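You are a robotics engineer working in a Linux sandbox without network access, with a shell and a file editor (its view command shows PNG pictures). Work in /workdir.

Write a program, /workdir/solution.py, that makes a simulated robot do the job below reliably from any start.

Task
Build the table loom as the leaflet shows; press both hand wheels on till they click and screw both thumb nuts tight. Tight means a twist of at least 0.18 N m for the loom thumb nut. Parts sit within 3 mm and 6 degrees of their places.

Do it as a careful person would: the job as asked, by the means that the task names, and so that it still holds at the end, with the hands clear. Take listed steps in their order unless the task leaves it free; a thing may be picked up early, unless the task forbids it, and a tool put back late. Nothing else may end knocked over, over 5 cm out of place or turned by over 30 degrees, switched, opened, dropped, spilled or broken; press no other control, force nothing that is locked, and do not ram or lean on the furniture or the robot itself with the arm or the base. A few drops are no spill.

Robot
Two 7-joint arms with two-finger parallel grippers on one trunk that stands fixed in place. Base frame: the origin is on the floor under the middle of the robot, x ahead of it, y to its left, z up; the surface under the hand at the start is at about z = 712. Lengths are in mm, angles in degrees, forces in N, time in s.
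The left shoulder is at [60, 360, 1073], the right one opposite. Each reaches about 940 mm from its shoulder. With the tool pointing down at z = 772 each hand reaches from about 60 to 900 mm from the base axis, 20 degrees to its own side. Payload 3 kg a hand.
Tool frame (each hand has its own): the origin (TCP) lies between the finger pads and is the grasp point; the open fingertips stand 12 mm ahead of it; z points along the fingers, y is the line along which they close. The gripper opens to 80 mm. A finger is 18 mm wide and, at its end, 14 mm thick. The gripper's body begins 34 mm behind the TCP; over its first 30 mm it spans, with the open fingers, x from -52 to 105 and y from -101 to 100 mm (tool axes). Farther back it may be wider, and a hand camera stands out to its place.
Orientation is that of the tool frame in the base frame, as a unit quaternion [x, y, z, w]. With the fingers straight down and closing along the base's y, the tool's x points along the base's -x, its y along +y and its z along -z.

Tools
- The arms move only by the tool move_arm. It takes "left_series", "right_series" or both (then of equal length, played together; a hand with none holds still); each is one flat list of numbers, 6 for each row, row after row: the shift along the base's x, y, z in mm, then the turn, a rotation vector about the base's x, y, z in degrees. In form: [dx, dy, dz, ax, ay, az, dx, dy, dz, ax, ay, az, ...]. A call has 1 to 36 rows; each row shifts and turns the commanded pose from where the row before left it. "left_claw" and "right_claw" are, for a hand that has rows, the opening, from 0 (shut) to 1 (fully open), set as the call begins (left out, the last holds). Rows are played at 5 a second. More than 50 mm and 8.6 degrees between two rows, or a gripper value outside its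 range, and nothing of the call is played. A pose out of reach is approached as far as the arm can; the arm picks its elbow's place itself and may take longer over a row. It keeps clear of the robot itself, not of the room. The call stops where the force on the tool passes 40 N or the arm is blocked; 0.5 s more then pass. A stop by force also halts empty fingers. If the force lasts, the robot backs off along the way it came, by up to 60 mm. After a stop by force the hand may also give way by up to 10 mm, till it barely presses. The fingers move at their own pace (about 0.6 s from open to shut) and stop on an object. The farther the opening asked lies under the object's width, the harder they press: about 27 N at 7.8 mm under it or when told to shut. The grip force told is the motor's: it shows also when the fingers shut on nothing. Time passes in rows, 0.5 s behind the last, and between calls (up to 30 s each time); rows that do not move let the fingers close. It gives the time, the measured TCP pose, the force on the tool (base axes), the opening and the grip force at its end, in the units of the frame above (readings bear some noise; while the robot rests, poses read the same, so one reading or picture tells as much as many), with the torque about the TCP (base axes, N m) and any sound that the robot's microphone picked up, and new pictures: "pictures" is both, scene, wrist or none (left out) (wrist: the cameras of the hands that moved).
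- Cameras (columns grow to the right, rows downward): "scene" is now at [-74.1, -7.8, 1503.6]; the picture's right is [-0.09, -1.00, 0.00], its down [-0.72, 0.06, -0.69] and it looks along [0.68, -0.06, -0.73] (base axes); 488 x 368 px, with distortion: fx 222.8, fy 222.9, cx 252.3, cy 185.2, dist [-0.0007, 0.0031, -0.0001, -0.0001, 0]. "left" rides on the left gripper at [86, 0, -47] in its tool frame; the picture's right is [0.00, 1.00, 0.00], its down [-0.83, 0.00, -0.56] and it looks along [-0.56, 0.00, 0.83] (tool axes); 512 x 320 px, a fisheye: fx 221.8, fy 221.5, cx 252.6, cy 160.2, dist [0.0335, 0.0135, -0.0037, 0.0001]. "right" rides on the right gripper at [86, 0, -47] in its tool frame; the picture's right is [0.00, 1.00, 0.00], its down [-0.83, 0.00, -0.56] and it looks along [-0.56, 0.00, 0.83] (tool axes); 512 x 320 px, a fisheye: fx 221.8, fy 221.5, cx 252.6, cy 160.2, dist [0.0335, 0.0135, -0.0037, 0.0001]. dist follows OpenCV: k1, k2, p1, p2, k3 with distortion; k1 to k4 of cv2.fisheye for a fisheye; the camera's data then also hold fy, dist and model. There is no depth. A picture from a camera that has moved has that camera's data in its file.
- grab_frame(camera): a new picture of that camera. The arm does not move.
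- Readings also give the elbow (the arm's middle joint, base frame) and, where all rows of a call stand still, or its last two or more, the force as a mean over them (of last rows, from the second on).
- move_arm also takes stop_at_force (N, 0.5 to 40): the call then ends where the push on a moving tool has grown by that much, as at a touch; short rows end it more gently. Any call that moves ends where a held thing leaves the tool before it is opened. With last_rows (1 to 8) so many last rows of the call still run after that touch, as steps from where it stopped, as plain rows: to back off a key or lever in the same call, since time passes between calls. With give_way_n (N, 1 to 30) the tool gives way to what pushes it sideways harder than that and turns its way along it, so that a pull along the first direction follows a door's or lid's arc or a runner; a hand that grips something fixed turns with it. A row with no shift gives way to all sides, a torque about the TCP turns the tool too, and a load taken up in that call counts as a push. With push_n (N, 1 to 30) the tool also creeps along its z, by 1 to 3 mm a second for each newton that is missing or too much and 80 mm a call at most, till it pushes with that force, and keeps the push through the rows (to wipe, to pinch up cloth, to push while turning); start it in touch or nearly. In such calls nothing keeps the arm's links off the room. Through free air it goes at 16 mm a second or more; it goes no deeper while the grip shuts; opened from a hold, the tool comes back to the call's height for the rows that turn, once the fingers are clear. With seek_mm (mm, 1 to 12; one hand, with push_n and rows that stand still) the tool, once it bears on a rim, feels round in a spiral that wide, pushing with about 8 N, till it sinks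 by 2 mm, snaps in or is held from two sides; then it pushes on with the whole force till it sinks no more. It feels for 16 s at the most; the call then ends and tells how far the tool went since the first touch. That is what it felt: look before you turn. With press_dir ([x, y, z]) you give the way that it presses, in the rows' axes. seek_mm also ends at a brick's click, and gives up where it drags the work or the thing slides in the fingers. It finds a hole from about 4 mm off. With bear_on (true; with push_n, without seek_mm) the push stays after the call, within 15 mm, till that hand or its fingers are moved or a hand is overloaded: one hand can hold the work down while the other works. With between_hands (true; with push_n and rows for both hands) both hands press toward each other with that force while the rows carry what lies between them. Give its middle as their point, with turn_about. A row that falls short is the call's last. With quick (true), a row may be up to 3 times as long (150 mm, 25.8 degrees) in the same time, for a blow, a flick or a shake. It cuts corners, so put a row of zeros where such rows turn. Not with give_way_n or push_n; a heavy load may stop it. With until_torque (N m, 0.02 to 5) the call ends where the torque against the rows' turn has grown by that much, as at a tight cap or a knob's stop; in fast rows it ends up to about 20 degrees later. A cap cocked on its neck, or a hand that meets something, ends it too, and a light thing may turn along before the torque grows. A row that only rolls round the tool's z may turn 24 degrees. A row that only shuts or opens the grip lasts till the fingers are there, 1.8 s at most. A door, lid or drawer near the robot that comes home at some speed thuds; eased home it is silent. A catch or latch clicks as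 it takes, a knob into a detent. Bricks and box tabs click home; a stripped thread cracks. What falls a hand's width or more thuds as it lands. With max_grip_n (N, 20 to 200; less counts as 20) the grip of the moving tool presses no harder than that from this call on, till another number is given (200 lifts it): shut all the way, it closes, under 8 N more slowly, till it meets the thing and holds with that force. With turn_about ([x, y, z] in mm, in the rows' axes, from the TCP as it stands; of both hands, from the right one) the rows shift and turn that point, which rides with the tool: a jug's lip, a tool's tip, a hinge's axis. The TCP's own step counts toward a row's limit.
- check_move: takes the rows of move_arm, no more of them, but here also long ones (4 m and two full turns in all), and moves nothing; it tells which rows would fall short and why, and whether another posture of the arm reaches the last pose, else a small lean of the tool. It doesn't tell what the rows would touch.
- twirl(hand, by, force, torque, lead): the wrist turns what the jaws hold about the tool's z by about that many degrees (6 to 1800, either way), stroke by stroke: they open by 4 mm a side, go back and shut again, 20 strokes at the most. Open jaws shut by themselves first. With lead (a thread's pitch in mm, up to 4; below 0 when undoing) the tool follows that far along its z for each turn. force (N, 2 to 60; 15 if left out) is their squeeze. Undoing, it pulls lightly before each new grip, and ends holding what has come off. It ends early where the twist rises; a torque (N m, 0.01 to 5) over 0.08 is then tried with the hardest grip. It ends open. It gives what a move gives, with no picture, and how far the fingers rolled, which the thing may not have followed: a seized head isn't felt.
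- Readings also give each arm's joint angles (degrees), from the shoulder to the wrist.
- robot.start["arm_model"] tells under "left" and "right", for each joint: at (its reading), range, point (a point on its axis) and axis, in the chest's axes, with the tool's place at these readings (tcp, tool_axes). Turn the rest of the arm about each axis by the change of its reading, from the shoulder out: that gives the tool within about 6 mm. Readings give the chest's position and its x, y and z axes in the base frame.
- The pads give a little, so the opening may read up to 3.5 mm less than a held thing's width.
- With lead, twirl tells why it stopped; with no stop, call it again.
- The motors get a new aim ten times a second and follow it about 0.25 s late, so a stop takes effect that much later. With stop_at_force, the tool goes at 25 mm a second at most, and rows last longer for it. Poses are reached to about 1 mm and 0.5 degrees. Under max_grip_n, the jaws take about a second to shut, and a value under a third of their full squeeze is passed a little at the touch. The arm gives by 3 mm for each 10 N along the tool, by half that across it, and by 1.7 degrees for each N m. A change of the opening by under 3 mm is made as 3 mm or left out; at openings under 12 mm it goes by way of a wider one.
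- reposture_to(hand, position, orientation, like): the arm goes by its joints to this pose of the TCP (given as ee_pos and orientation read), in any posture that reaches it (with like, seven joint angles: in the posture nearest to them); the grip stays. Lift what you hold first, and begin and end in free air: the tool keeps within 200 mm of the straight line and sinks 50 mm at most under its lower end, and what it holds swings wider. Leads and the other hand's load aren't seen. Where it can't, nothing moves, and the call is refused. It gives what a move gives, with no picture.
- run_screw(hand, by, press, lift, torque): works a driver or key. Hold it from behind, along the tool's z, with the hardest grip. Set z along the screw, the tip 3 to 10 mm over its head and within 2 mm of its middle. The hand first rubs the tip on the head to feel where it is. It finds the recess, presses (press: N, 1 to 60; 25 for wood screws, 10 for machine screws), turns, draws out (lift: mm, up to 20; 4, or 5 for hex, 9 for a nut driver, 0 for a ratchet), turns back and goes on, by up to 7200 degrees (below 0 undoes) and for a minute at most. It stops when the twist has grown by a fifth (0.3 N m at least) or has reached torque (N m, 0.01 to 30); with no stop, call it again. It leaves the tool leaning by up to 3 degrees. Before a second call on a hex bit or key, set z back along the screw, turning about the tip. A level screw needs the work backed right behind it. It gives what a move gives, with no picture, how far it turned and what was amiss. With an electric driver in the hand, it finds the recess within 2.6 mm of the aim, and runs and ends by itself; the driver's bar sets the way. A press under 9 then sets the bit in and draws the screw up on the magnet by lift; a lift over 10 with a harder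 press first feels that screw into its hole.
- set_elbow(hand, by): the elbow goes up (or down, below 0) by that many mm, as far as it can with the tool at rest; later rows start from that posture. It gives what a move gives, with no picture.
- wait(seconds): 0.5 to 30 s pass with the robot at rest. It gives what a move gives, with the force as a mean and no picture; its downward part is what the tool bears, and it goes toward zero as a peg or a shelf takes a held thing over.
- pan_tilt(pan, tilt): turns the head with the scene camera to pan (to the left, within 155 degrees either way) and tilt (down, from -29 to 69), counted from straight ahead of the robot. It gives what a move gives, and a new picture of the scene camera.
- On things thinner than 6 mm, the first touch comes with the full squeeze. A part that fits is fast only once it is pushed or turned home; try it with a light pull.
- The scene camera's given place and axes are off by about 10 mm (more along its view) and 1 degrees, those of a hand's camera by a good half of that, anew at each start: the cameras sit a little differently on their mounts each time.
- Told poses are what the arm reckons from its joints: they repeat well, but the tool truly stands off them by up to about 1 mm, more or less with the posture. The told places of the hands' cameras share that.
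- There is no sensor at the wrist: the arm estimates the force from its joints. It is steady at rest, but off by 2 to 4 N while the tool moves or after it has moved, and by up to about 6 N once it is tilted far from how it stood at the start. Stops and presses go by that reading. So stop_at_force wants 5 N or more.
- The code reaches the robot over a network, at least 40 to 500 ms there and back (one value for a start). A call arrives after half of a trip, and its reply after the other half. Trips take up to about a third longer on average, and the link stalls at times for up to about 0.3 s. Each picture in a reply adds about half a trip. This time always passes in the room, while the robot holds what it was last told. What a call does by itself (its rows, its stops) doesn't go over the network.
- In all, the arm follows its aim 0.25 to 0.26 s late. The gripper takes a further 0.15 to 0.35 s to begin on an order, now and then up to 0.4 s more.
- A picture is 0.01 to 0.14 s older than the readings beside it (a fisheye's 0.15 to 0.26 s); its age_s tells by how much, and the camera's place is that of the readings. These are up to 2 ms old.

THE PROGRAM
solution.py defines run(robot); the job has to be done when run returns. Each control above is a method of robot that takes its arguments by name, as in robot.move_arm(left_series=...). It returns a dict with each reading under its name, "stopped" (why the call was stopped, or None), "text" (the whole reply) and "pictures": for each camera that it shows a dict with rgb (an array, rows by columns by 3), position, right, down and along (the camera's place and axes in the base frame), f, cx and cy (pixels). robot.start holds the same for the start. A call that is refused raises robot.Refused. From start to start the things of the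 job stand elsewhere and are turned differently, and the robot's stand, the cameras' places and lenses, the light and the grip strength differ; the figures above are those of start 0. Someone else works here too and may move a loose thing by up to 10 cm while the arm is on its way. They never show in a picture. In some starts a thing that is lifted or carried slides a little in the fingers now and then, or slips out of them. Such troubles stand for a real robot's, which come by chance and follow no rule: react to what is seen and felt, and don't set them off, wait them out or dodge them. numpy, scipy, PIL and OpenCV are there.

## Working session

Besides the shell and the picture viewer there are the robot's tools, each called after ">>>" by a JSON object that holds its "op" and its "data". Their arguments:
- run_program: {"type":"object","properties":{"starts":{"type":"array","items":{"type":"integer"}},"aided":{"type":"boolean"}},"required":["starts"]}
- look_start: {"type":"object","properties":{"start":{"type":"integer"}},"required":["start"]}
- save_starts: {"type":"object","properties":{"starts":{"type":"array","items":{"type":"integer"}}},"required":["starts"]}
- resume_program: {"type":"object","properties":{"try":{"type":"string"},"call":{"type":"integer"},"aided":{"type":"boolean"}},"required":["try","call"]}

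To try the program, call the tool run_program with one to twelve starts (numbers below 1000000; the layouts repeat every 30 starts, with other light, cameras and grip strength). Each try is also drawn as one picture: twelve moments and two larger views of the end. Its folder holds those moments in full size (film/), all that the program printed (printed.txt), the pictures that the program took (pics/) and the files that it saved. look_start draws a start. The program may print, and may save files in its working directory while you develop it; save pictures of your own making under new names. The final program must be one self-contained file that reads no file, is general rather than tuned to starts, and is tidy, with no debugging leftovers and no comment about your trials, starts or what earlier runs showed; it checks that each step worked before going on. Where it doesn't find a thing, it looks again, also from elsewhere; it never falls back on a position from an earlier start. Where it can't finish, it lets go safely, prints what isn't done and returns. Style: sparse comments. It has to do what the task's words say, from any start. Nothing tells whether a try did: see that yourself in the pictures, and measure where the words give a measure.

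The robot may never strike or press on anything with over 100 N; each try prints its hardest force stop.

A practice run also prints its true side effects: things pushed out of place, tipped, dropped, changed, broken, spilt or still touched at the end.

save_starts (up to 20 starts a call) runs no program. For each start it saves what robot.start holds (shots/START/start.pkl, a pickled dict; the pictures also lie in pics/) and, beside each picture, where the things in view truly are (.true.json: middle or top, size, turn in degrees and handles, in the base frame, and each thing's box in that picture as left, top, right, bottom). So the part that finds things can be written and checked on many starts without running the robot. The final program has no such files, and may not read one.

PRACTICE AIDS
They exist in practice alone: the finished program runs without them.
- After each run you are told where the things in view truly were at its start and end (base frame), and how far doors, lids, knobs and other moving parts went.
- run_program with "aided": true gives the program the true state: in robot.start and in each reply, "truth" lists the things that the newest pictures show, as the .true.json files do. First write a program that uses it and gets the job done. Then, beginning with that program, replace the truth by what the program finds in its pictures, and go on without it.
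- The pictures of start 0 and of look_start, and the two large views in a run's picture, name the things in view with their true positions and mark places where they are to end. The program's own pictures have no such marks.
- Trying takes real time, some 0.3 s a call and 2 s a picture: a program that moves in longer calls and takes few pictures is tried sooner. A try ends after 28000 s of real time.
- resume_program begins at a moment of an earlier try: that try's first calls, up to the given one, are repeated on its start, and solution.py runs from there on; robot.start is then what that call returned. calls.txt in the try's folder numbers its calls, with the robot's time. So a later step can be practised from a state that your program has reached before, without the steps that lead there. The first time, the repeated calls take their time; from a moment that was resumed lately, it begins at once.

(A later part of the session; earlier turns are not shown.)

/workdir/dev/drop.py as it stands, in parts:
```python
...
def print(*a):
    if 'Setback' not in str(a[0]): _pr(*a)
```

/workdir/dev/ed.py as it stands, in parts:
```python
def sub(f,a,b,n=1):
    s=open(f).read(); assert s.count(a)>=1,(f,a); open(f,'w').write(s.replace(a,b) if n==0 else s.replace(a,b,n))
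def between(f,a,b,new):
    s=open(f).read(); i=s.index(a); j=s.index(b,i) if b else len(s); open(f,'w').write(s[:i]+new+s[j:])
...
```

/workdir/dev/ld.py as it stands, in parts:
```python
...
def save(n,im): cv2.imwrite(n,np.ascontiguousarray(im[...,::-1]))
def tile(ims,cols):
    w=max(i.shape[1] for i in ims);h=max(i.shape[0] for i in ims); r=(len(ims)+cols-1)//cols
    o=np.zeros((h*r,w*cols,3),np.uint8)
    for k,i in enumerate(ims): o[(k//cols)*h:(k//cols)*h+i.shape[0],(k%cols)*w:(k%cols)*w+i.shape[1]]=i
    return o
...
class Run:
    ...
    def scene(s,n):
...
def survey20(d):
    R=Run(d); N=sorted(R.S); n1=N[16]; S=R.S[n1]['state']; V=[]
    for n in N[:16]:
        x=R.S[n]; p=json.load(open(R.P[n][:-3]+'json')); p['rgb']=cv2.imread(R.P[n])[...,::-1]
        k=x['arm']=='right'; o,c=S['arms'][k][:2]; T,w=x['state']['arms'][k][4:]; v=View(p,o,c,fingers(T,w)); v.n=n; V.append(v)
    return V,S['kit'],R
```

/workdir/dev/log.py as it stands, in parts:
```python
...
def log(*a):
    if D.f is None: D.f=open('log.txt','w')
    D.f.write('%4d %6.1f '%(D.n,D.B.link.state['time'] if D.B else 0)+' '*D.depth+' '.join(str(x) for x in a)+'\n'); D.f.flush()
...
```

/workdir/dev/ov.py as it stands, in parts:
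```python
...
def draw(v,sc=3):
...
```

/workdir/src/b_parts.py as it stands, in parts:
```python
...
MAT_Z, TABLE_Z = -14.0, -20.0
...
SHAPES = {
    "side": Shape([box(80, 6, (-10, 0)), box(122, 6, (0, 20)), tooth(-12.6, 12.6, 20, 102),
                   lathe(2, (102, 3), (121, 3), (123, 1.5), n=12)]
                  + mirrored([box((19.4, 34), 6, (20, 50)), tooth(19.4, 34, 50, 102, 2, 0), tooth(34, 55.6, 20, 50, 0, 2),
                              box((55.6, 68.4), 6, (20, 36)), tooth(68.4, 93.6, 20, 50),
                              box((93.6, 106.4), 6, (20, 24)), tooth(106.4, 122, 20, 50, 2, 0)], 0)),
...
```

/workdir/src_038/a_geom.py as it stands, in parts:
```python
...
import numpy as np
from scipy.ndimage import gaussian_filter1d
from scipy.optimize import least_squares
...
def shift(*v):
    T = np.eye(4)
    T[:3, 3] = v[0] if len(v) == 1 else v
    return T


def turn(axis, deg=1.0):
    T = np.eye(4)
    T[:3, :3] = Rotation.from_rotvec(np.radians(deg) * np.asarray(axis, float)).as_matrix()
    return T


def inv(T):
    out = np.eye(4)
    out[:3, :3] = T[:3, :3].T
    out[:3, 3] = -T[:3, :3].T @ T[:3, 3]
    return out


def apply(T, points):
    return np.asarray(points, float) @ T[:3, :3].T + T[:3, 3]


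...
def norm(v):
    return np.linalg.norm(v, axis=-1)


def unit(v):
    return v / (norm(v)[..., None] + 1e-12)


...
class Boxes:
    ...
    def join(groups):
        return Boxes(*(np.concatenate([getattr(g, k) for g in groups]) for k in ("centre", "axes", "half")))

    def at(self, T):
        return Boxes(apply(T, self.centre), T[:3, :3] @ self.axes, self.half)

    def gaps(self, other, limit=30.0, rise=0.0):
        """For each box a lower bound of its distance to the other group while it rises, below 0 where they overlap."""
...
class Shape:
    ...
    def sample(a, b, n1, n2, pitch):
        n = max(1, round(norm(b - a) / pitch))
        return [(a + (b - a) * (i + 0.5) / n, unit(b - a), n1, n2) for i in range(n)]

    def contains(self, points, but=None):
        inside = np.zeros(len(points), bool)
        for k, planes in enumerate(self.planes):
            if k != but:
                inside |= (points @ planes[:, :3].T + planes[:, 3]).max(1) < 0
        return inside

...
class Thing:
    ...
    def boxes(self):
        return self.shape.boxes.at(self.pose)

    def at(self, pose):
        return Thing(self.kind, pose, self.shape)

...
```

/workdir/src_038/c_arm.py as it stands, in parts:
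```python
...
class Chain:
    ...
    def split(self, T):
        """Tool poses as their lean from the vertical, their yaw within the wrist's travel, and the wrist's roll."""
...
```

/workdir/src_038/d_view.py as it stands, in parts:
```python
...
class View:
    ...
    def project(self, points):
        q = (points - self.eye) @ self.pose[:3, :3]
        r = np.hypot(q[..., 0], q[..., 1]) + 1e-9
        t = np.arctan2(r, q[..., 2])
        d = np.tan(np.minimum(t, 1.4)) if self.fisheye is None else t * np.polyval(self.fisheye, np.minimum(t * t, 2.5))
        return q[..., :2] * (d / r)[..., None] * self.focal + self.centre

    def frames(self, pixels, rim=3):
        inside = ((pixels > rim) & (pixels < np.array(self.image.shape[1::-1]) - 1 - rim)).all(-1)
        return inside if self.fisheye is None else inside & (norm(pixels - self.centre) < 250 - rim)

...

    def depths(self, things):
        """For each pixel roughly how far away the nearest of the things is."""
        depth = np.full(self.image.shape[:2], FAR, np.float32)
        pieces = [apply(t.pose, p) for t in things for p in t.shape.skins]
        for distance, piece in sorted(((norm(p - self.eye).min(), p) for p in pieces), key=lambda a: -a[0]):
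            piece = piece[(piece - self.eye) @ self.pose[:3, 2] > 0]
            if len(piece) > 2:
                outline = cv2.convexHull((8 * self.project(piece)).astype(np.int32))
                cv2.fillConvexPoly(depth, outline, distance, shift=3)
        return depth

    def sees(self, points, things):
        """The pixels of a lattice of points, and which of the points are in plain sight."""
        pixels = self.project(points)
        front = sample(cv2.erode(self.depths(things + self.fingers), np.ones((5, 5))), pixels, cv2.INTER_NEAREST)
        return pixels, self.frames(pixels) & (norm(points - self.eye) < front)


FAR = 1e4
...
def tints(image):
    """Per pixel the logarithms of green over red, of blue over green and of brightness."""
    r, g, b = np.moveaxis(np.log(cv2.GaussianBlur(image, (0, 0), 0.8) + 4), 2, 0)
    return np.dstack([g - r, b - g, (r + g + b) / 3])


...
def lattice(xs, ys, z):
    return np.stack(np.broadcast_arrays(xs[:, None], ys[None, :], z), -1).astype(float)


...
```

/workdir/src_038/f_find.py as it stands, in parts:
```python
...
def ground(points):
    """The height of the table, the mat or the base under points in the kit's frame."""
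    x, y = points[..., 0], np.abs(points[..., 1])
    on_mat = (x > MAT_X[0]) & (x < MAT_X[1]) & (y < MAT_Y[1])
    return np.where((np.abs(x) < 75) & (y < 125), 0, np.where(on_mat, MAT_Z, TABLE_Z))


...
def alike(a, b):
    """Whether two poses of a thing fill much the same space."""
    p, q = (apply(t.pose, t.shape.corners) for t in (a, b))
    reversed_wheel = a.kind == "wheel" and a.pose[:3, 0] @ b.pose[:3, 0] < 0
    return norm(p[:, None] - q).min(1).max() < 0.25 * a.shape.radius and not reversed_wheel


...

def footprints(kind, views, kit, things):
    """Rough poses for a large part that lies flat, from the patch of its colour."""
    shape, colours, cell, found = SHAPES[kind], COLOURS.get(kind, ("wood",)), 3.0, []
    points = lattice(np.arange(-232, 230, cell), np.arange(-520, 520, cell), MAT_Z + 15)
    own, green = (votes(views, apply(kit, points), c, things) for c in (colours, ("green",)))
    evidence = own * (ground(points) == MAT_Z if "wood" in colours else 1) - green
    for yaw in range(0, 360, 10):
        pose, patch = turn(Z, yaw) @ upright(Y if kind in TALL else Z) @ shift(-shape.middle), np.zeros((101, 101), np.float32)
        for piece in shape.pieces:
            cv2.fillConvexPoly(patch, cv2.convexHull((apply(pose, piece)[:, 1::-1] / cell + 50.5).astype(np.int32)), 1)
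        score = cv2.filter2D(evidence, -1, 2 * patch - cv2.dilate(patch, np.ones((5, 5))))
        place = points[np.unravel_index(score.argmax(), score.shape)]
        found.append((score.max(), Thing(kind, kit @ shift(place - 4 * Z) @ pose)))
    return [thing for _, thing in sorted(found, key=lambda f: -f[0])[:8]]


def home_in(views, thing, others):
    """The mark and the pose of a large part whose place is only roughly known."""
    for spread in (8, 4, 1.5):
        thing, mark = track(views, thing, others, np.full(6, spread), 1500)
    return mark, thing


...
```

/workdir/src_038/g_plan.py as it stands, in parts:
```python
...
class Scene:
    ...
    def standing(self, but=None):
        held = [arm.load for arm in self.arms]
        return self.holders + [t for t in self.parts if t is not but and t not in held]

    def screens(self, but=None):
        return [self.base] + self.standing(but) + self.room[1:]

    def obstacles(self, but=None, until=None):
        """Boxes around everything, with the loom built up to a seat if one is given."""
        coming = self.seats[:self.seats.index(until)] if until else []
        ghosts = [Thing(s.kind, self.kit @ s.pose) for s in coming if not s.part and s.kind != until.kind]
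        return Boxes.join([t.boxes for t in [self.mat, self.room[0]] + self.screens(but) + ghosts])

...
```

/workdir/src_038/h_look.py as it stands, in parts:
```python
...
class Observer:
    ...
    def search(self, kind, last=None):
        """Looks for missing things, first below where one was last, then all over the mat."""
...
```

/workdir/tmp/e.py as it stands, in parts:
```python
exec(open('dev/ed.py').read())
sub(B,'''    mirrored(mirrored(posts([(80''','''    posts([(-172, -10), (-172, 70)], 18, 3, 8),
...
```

View /workdir/tmp/a.png

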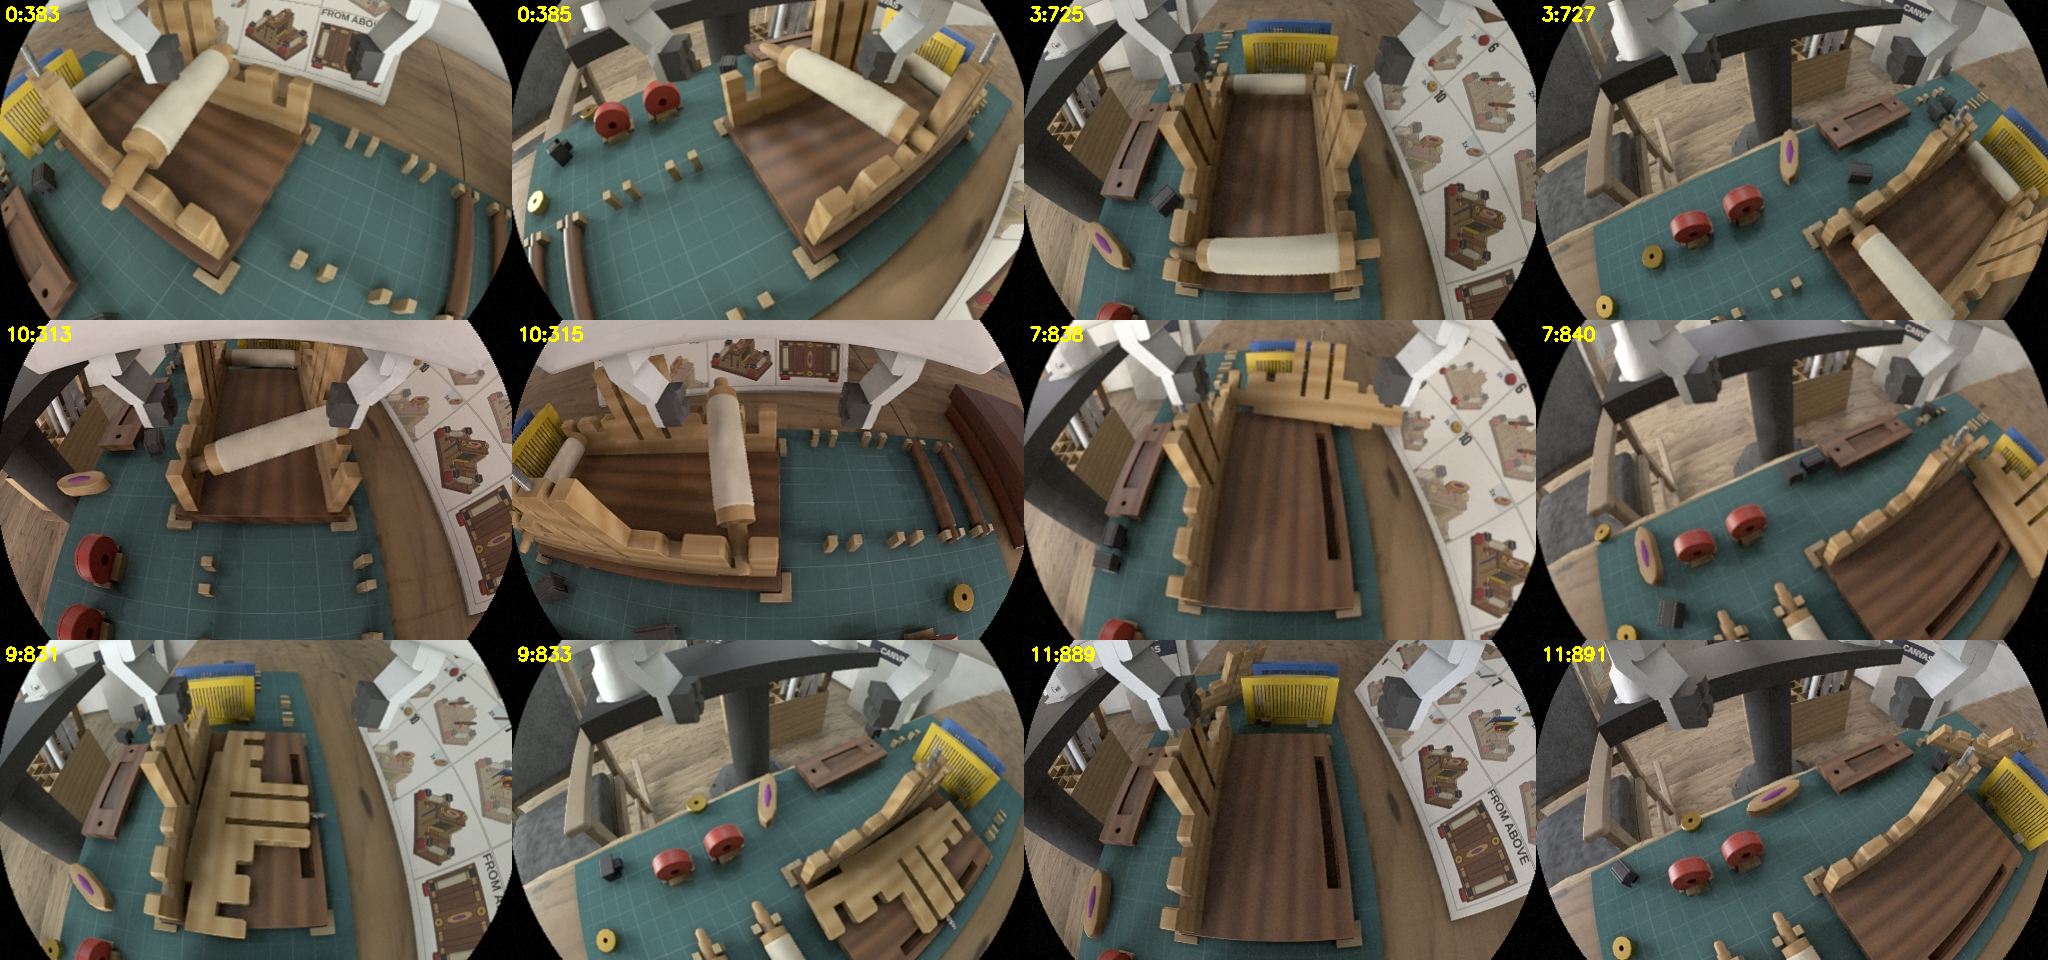

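```bash
cd /workdir && export OMP_NUM_THREADS=1 OPENBLAS_NUM_THREADS=1 && cat > dev/t43.py <<'E'
exec(open('/workdir/dev/ld.py').read())
import collections
col={'side':(255,255,0),'base':(255,0,0),'table':(0,255,255),'rod':(255,0,255),'beam':(255,255,255),'bar':(0,255,0),'holder':(80,80,255)}
ims=[]
for s in (0,3,7,9,10,11):
    V,K,R=survey20(f'038_start{s}'); sc=R.scene(sorted(R.S)[16]); acc=collections.defaultdict(list)
    for v in V:
        th=[sc.base]+sc.standing(); t=tints(v.image)-v.cast; D=v.depths(sc.standing()+v.fingers)
        for k in col:
            if k=='table':
                p=apply(K,lattice(np.arange(-220,150,4.),np.arange(-500,500,4.),TABLE_Z)); px,seen=v.sees(p,sc.standing()+[sc.mat]); q=apply(inv(K),p); seen&=(ground(q)==TABLE_Z)&(q[...,1]>-380)
                acc[k].append(sample(t,px)[seen]); continue
            d=v.depths([x for x in th if x.kind==k]); m=(d<FAR)&((d<=D) if k!='base' else D==FAR); m=cv2.erode(m.astype(np.uint8),np.ones((4,4)))>0
            m&=v.frames(np.dstack(np.meshgrid(np.arange(512),np.arange(320)))); acc[k].append(t[m])
    im=np.zeros((400,800,3),np.uint8)
    for k in col:
        a=np.vstack(acc[k]); a=a[np.random.default_rng(0).choice(len(a),600)]
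        if s in(0,9): print(s,k,np.median(a,0),np.percentile(a,90,0)-np.percentile(a,10,0))
        for u,vv,w in a:
            cv2.circle(im,(int(300+u*400),int(60-vv*400)),1,col[k],-1); cv2.circle(im,(int(700+u*400),int(400-(w-2.8)*130)),1,col[k],-1)
    ims.append(im)
save('tmp/a.png',tile(ims,2))
E
python3 dev/t43.py
```

```text
0 side [-0.23 -0.43  4.37] [0.1  0.17 1.06]
0 base [-0.34 -0.32  4.03] [0.1  0.16 0.79]
0 table [-0.21 -0.34  4.16] [0.11 0.12 0.76]
0 rod [-0.34 -0.34  3.67] [0.12 0.12 0.57]
0 beam [-0.06 -0.19  4.64] [0.22 0.3  0.82]
0 bar [-0.28 -0.23  4.17] [0.16 0.18 0.89]
0 holder [-0.13 -0.3   4.32] [0.16 0.15 1.01]
9 side [-0.25 -0.45  4.41] [0.09 0.16 1.1 ]
9 base [-0.34 -0.33  4.01] [0.1  0.16 0.67]
9 table [-0.22 -0.35  4.15] [0.11 0.11 0.83]
9 rod [-0.34 -0.34  3.62] [0.15 0.14 0.61]
9 beam [-0.07 -0.18  4.66] [0.21 0.29 0.84]
9 bar [-0.28 -0.22  4.17] [0.17 0.19 0.88]
9 holder [-0.14 -0.3   4.29] [0.18 0.14 1.01]
```

View /workdir/tmp/a.png

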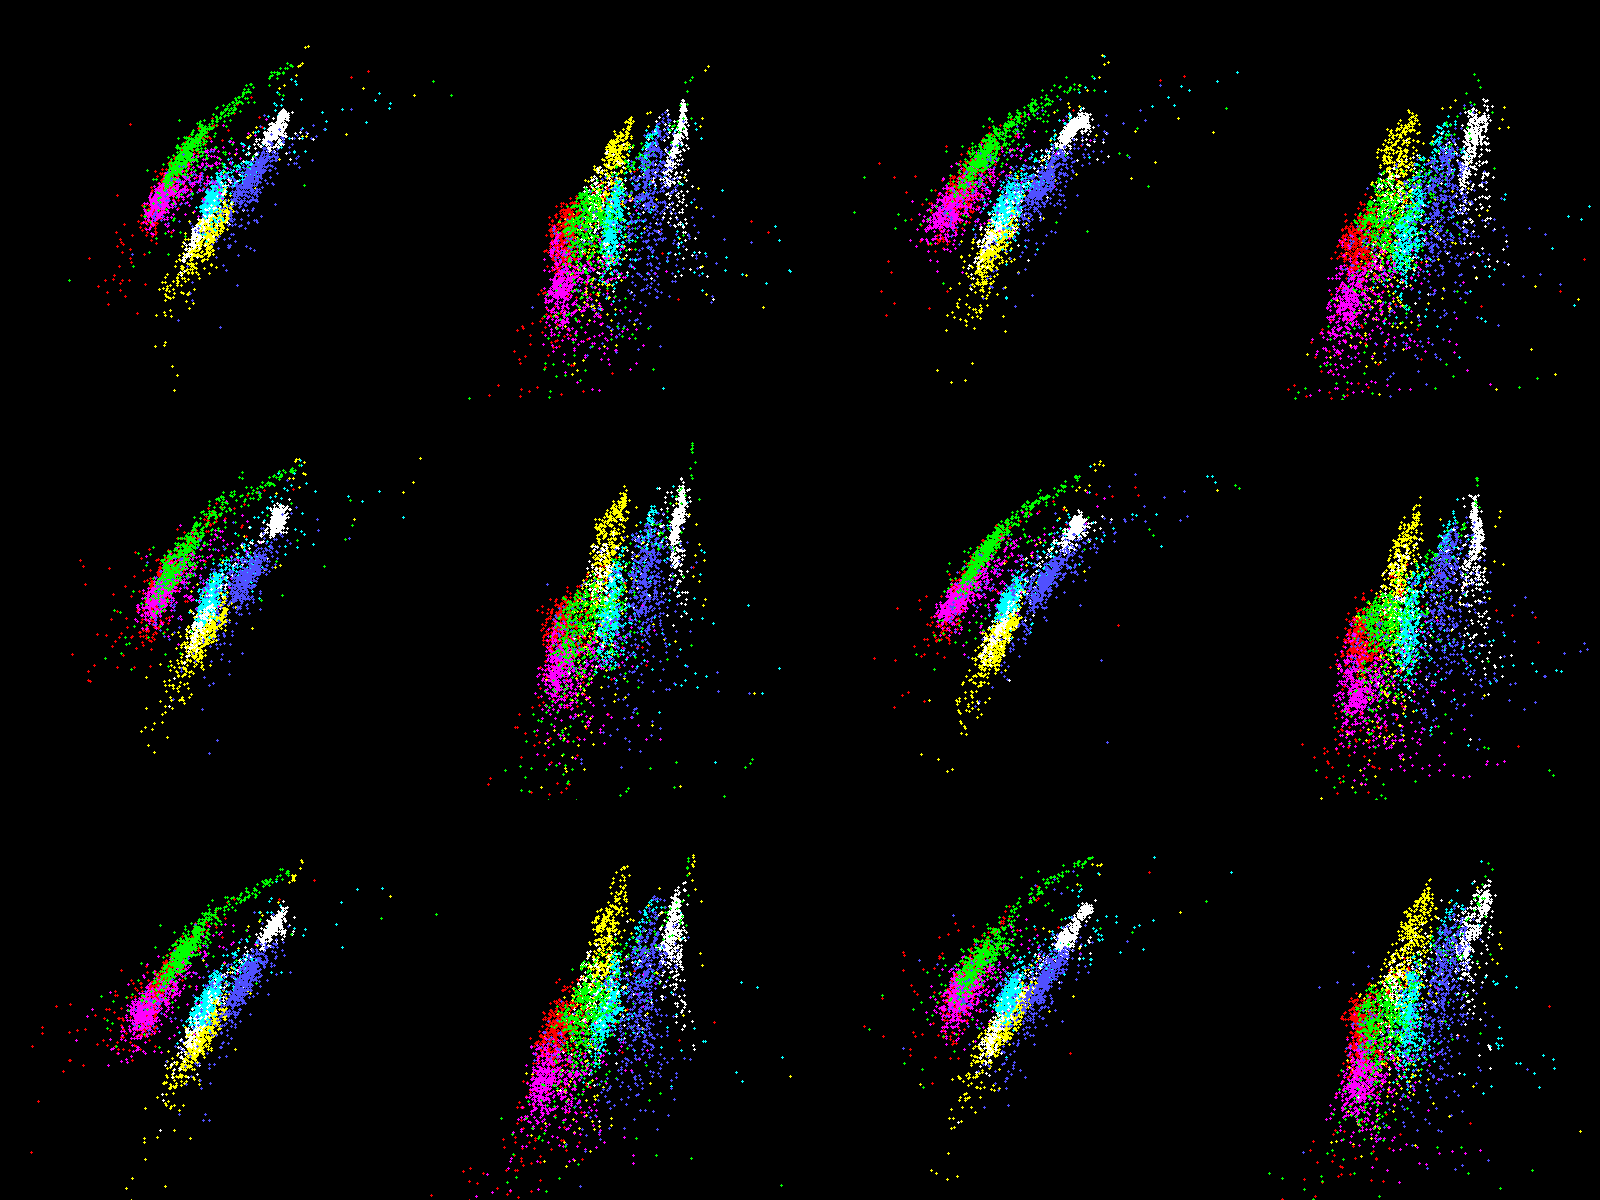

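```bash
cd /workdir && export OMP_NUM_THREADS=1 OPENBLAS_NUM_THREADS=1 && cat dev/ed.py && cp -r src src_039 && python3 - <<'E'
exec(open('dev/ed.py').read())
between(D,'    def depths(self, things):','    def sees(','''    def rays(self):
        """For each pixel of a hand's camera the way that it looks."""
        rows, columns = np.indices(self.image.shape[:2])
        q, t = (np.dstack([columns, rows]) - self.centre) / self.focal, np.linspace(0, 1.5, 200)
        t = np.interp(norm(q), t * np.polyval(self.fisheye, t * t), t)[..., None]
        return np.dstack([unit(q) * np.sin(t), np.cos(t)]) @ self.pose[:3, :3].T

    def paint(self, things):
        """For each pixel roughly how far away the nearest of the things is, and which one it is."""
        picture = np.full(self.image.shape[:2] + (2,), (FAR, -1), np.float32)
        pieces = [(apply(t.pose, p), k) for k, t in enumerate(things) for p in t.shape.skins]
        for distance, piece, k in sorted(((norm(p - self.eye).min(), p, k) for p, k in pieces), key=lambda a: -a[0]):
            piece = piece[(piece - self.eye) @ self.pose[:3, 2] > 0]
            if len(piece) > 2:
                outline = cv2.convexHull((8 * self.project(piece)).astype(np.int32))
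                cv2.fillConvexPoly(picture, outline, (distance, k), shift=3)
        return picture[..., 0].copy(), picture[..., 1].astype(int)

''')
sub(D,"cv2.erode(self.depths(things + self.fingers), np.ones((5, 5)))","cv2.erode(self.paint(things + self.fingers)[0], np.ones((5, 5)))")
sub(A,"import gaussian_filter1d","import gaussian_filter, gaussian_filter1d")
between(F,'def footprints(','def home_in(','''class Looks:
    """How often each kind of thing shows each colour in some views; it tells where a lost thing has turned up."""

    KINDS = ["table", "mat", "base", "holder", "finger", *SHAPES]
    LOW, BIN, BINS = np.array([-1.4, -2.0, 2.0]), np.array([0.025, 0.03, 0.25]), (96, 100, 16)

    def __init__(self, views, kit, things):
        counts = np.zeros((len(self.KINDS),) + self.BINS, np.float32)
        for view in views:
            kinds, square = self.expected(view, kit, things), np.ones((3, 3))
            plain = cv2.erode(kinds, square) == cv2.dilate(kinds, square)
            np.add.at(counts, (kinds[plain], *self.bins(view)[:, plain]), 1)
        self.share = gaussian_filter(counts, (0, 1, 1, 1.2)) / (counts.sum((1, 2, 3), keepdims=True) + 1)

    def bins(self, view):
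        return np.moveaxis(np.clip((tints(view.image) - view.cast - self.LOW) / self.BIN, 0, np.array(self.BINS) - 1), 2, 0).astype(int)

    def expected(self, view, kit, things):
        """For each pixel the kind of thing that should show there."""
        eye, rays = apply(inv(kit), view.eye), view.rays() @ kit[:3, :3]
        low, high = (ground(eye + rays * (z - eye[2]) / np.minimum(rays[..., 2:], -0.01)) for z in (MAT_Z, 0))
        things = things + view.fingers
        owner, kinds = view.paint(things)[1], np.array([self.KINDS.index(t.kind) for t in things])
        return np.where(owner >= 0, kinds[owner], np.where(np.maximum(low, high) == 0, 2, low == MAT_Z)).astype(np.uint8)

    def evidence(self, kind, views, kit, things, points):
        """For a lattice of points in the kit's frame, how much the views speak for a further thing of this kind there."""
        total, count = np.full(points.shape[:2], -0.5), 1.0
        for view in views:
            bins = self.bins(view)
            own, usual = (self.share[(k, *bins)] for k in (self.KINDS.index(kind), self.expected(view, kit, things)))
            odds = np.clip(np.log((own + 3e-6) / (usual + 3e-5)), -4, 2.5)
            pixels, seen = view.sees(apply(kit, points), things)
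            total, count = total + seen * sample(odds, pixels), count + seen
        return np.where(points[..., 2] > ground(points), total / count, -2)

    def sightings(self, kind, views, kit, things):
        """Rough poses for a thing of this kind that lies anywhere and anyhow, the likeliest first."""
        shape, dice, cell = SHAPES[kind], np.random.default_rng(0), 4.0
        grid = np.moveaxis(np.mgrid[-240:240:cell, -520:520:cell, TABLE_Z - 2:150:cell], 0, -1)
        field = self.evidence(kind, views, kit, things, grid.reshape(-1, grid.shape[2], 3)).reshape(grid.shape[:3])
        field = np.pad(field, 1, constant_values=-2)
        body = dice.uniform(shape.corners.min(0), shape.corners.max(0), (2000, 3))
        body = body[shape.contains(body)][:150]

        def merit(R, p):
            index = np.rint(((body - body.mean(0)) @ R.transpose(0, 2, 1) + p[:, None] - grid[0, 0, 0]) / cell).astype(int) + 1
            return field.ravel()[np.ravel_multi_index(np.moveaxis(index, 2, 0), field.shape, mode="clip")].mean(1)

        weight = np.exp(3 * gaussian_filter(field, 1)[1:-1, 1:-1, 1:-1]).ravel()
        p = grid.reshape(-1, 3)[dice.choice(weight.size, 30000, p=weight / weight.sum())]
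        R = Rotation.from_quat(dice.standard_normal((len(p), 4))).as_matrix()
        score = merit(R, p)
        for keep, rounds, stride in ((1500, 12, 1.0), (300, 40, 0.5), (100, 60, 0.2)):
            R, p, score = (a[np.argsort(-score)[:keep]] for a in (R, p, score))
            for _ in range(rounds):
                R2 = Rotation.from_rotvec(dice.normal(0, 0.15 * stride, p.shape)).as_matrix() @ R
                p2 = p + dice.normal(0, stride * (2 + shape.radius / 16), p.shape)
                new = merit(R2, p2)
                better = new > score
                R[better], p[better], score[better] = R2[better], p2[better], new[better]
        found = []
        for i in np.argsort(-score):
            pose = shift(p[i])
            pose[:3, :3] = R[i]
            thing = Thing(kind, kit @ pose @ shift(-body.mean(0)))
            thing.score = score[i]
            if len(found) < 8 and not any(alike(thing, t) for t in found):
                found.append(thing)
        return found


''')
E
cat > dev/t44.py <<'E'
exec(open('/workdir/dev/ld.py').read())
def cases(pat):
    for d in sorted(glob.glob('runs/'+pat),key=lambda s:int(s.split('start')[1])):
        L=open(d+'/log.txt').read().split('\n'); seen=set()
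        for i,l in enumerate(L):
            w=l.split()
            if len(w)>3 and w[2]=='search' and '[' in l:
                kind=l.split('search ')[1].split('[')[0]; kind=kind[:len(kind)//2].strip()
                j=next((k for k in range(i+1,len(L)) if '=====' in L[k] or (L[k].split()[2:3] in (['inspect'],['carry'],['straighten']))),len(L)-2)
                stage=[x for x in L[:i] if '=====' in x][-1].split('=====')[1].split('cpu')[0]
                if stage in seen: continue
                seen.add(stage); yield d[5:],kind,int(w[0]),int(L[j].split()[0])
def terr(th,tr):
    nm={'wheel':'hand wheel'}.get(th.kind,th.kind); T=[t for t in tr if nm in t['name']]
    if not T: return 999,None
    t=min(T,key=lambda t:norm(t['centre']-th.middle)); return norm(th.middle-t['centre']),t
if __name__=='__main__':
    last=None
    for d,kind,a,b in cases(sys.argv[1]):
        if len(sys.argv)>2 and not re.search(sys.argv[2],kind): continue
        if d!=last:
            V0,K,R=survey20(d); s0=R.scene(sorted(R.S)[16]); looks=Looks(V0,K,s0.standing()); last=d
        N=[n for n in sorted(R.S) if a<n<=b][:4]
        if len(N)<2: continue
        V=[R.view(n) for n in N]; sc=R.scene(N[-1]); tr=[t for n in N for t in R.S[n]['truth']]; t0=time.time()
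        F=looks.sightings(kind,V,sc.kit,sc.standing()); t1=time.time()
        H=sorted([home_in(V[-3:],t,sc.screens()) for t in F],key=lambda f:-f[0])
        e,t=terr(H[0][1],tr)
        print(d,kind,N,'%.1fs %.1fs'%(t1-t0,time.time()-t1),'rough',' '.join('%.1f/%d'%(t.score,terr(t,tr)[0]) for t in F[:5]),'| fine',' '.join('%.2f/%d'%(m,terr(t,tr)[0]) for m,t in H[:4]),'| true',t and ((t['centre']-sc.kit[:3,3]).astype(int).tolist(),t['tilt']),flush=True)
E
timeout 560 python3 dev/t44.py '038*' 'side|beam|rod|heddle|bar'
```

```text
def sub(f,a,b,n=1):
    s=open(f).read(); assert s.count(a)>=1,(f,a); open(f,'w').write(s.replace(a,b) if n==0 else s.replace(a,b,n))
def between(f,a,b,new):
    s=open(f).read(); i=s.index(a); j=s.index(b,i) if b else len(s); open(f,'w').write(s[:i]+new+s[j:])
A,B,C,D,E,F,G,H,I=sorted(__import__('glob').glob('/workdir/src/*.py'))[:9]; LOG='/workdir/dev/log.py'
038_start0 beam [169, 172] 2.1s 1.8s rough 1.4/9 1.4/14 1.4/9 1.3/11 1.3/13 | fine 0.87/2 0.87/2 0.87/2 0.77/14 | true ([-5, -59, 54], 90)
038_start0 beam [217, 219] 2.0s 1.4s rough 1.2/23 1.2/17 1.2/46 1.2/33 1.2/31 | fine 0.64/65 0.51/33 0.50/49 0.47/52 | true ([-5, -60, 56], 90)
038_start1 side [93, 96] 2.1s 3.2s rough 1.4/1 1.0/20 0.9/33 0.9/27 0.9/15 | fine 1.45/1 1.45/1 1.45/1 0.88/69 | true ([-46, 345, 51], 0)
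038_start1 rod [419, 421] 1.3s 0.5s rough 1.3/171 1.3/193 1.3/188 1.2/165 1.2/198 | fine 1.01/189 0.99/156 0.97/167 0.86/181 | true ([13, -138, -7], 90)
038_start1 blue heddle [515, 517] 1.5s 1.3s rough 1.4/3 1.2/9 1.1/14 1.1/7 1.1/15 | fine 1.71/1 1.71/1 1.71/1 1.70/1 | true ([26, 224, 24], 0)
038_start2 yellow heddle [606, 608] 1.6s 2.1s rough 1.3/2 1.3/11 1.3/11 1.2/31 1.2/31 | fine 1.50/1 1.49/1 1.48/1 1.42/1 | true ([-64, 152, 22], 151)
038_start2 bar [737, 739] 1.6s 1.8s rough 1.2/4 1.2/8 1.1/11 1.1/17 1.0/11 | fine 1.70/2 1.70/2 1.70/2 1.69/2 | true ([-163, 79, -2], 6)
038_start3 beam [156, 158, 162] 2.5s 0.7s rough 1.3/12 1.3/8 | fine 0.83/10 0.81/6 | true ([2, -98, 42], 104)
038_start3 beam [248, 250] 1.8s 2.4s rough 1.4/9 1.4/21 1.3/11 1.3/7 1.3/16 | fine 0.98/3 0.97/3 0.97/3 0.89/15 | true ([1, -99, 43], 104)
038_start4 bar [433, 435] 1.8s 1.1s rough 1.4/4 1.3/7 1.3/7 1.2/10 1.2/13 | fine 1.79/1 1.64/1 1.64/1 1.35/1 | true ([-173, 29, -2], 0)
038_start5 rod [430, 432] 1.7s 0.4s rough 1.2/189 1.1/4 1.1/200 1.0/193 | fine 1.76/2 0.86/199 0.72/185 0.70/201 | true ([10, -271, -7], 90)
038_start6 rod [440, 442] 1.3s 1.0s rough 1.2/3 1.0/12 0.9/15 0.8/18 0.8/182 | fine 1.51/2 1.50/2 1.49/2 1.49/2 | true ([20, -344, -7], 90)
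038_start6 yellow heddle [518, 520] 1.4s 2.9s rough 0.9/6 0.7/13 0.7/8 0.7/12 0.7/9 | fine 1.49/2 1.49/2 1.49/2 1.48/2 | true ([9, -73, 61], 75)
038_start7 side [161, 163, 166, 168] 2.4s 3.0s rough 1.7/6 1.4/14 1.4/31 1.3/33 | fine 1.22/1 0.97/6 0.63/32 0.37/31 | true ([57, 147, 48], 45)
038_start8 blue heddle [387, 389] 1.5s 1.7s rough 1.2/3 1.1/7 1.0/8 0.9/17 0.9/11 | fine 1.83/0 1.82/0 1.81/0 1.81/0 | true ([24, 225, 24], 0)
038_start8 bar [467, 469] 1.6s 1.6s rough 1.3/5 1.3/12 1.2/8 1.2/10 1.2/9 | fine 2.02/2 2.02/2 1.60/2 1.60/2 | true ([-173, 31, -3], 0)
038_start9 side [86, 88, 91, 93] 2.2s 1.7s rough 1.9/7 1.5/21 | fine 1.07/2 1.07/2 | true ([17, -13, 3], 90)
038_start10 beam [103, 105] 2.2s 0.6s rough 1.3/18 1.3/9 | fine 0.85/15 0.65/9 | true ([2, -88, 46], 105)
038_start10 beam [142, 144, 146, 148] 2.3s 1.7s rough 1.6/13 1.6/20 1.6/13 1.5/17 1.5/21 | fine 0.57/22 0.55/6 0.54/30 0.53/26 | true ([2, -88, 47], 105)
038_start11 side [149, 151, 156, 158] 2.3s 1.9s rough 1.7/2 1.4/10 | fine 1.32/0 1.32/0 | true ([-49, 218, 53], 26)
```

```bash
cd /workdir && export OMP_NUM_THREADS=1 OPENBLAS_NUM_THREADS=1 && cat > dev/t45.py <<'E'
exec(open('/workdir/dev/t44.py').read().split('if __name__')[0])
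ims=[]
for x in sys.argv[1:]:
    d,kind,ns=x.split(':'); N=list(map(int,ns.split(',')))
    V0,K,R=survey20(d); looks=Looks(V0,K,R.scene(sorted(R.S)[16]).standing())
    V=[R.view(n) for n in N]; sc=R.scene(N[-1]); tr=[t for n in N for t in R.S[n]['truth']]
    F=looks.sightings(kind,V,sc.kit,sc.standing()); F+=[t.at(t.pose@turn(Z,180)) for t in F if kind=='beam']
    H=sorted([home_in(V[-3:],t,sc.screens()) for t in F],key=lambda f:-f[0])
    for m,t in H[:4]: print(d,'%.2f'%m,apply(inv(sc.kit),t.middle).round(),t.pose[:3,0],terr(t,tr)[0].round(),'gap',t.boxes.gaps(sc.obstacles()).min().round(1))
    for v in V[-2:]:
        b=looks.bins(v); own,us=(looks.share[(k,*b)] for k in (looks.KINDS.index(kind),looks.expected(v,sc.kit,sc.standing())))
        o=np.clip(np.log((own+3e-6)/(us+3e-5)),-4,2.5)
        ims+=[draw(v,[H[0][1]],sc.screens(),sc=1),np.dstack([np.clip(o*100,0,255),np.clip(o*100,0,255),np.clip(-o*50,0,255)]).astype(np.uint8)]
save('tmp/a.png',tile([i[::-1,::-1] for i in ims],4))
E
python3 dev/t45.py 038_start1:rod:419,421 038_start10:beam:103,105 038_start0:beam:217,219
```

```text
038_start1 1.01 [ 181. -227.   10.] [ 0.7   0.39 -0.61] 190.0 gap -40.6
038_start1 0.99 [ 143. -213.   41.] [ 0.66  0.47 -0.59] 157.0 gap -13.3
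038_start1 0.97 [ 161. -212.   26.] [ 0.72  0.29 -0.63] 168.0 gap -38.3
038_start1 0.86 [ 177. -213.   12.] [ 0.77 -0.03 -0.64] 181.0 gap -42.8
038_start10 0.96 [  2. -88.  48.] [0.95 0.19 0.27] 1.0 gap -1.9
038_start10 0.85 [ 17. -85.  52.] [-0.95 -0.19 -0.27] 15.0 gap -1.7
038_start10 0.65 [ -7. -90.  45.] [0.94 0.19 0.27] 10.0 gap -4.1
038_start10 0.59 [  4. -88.  48.] [-0.94 -0.19 -0.27] 2.0 gap -4.0
038_start0 0.81 [-2. 11. 58.] [-0.36 -0.89  0.28] 72.0 gap 6.6
038_start0 0.64 [23. -2. 52.] [-0.    0.87 -0.5 ] 65.0 gap 7.8
038_start0 0.60 [23.  7. 46.] [-0.02 -0.86  0.52] 74.0 gap 3.0
038_start0 0.53 [ 15. -59.  83.] [-0.03 -0.94  0.33] 33.0 gap 24.7
```

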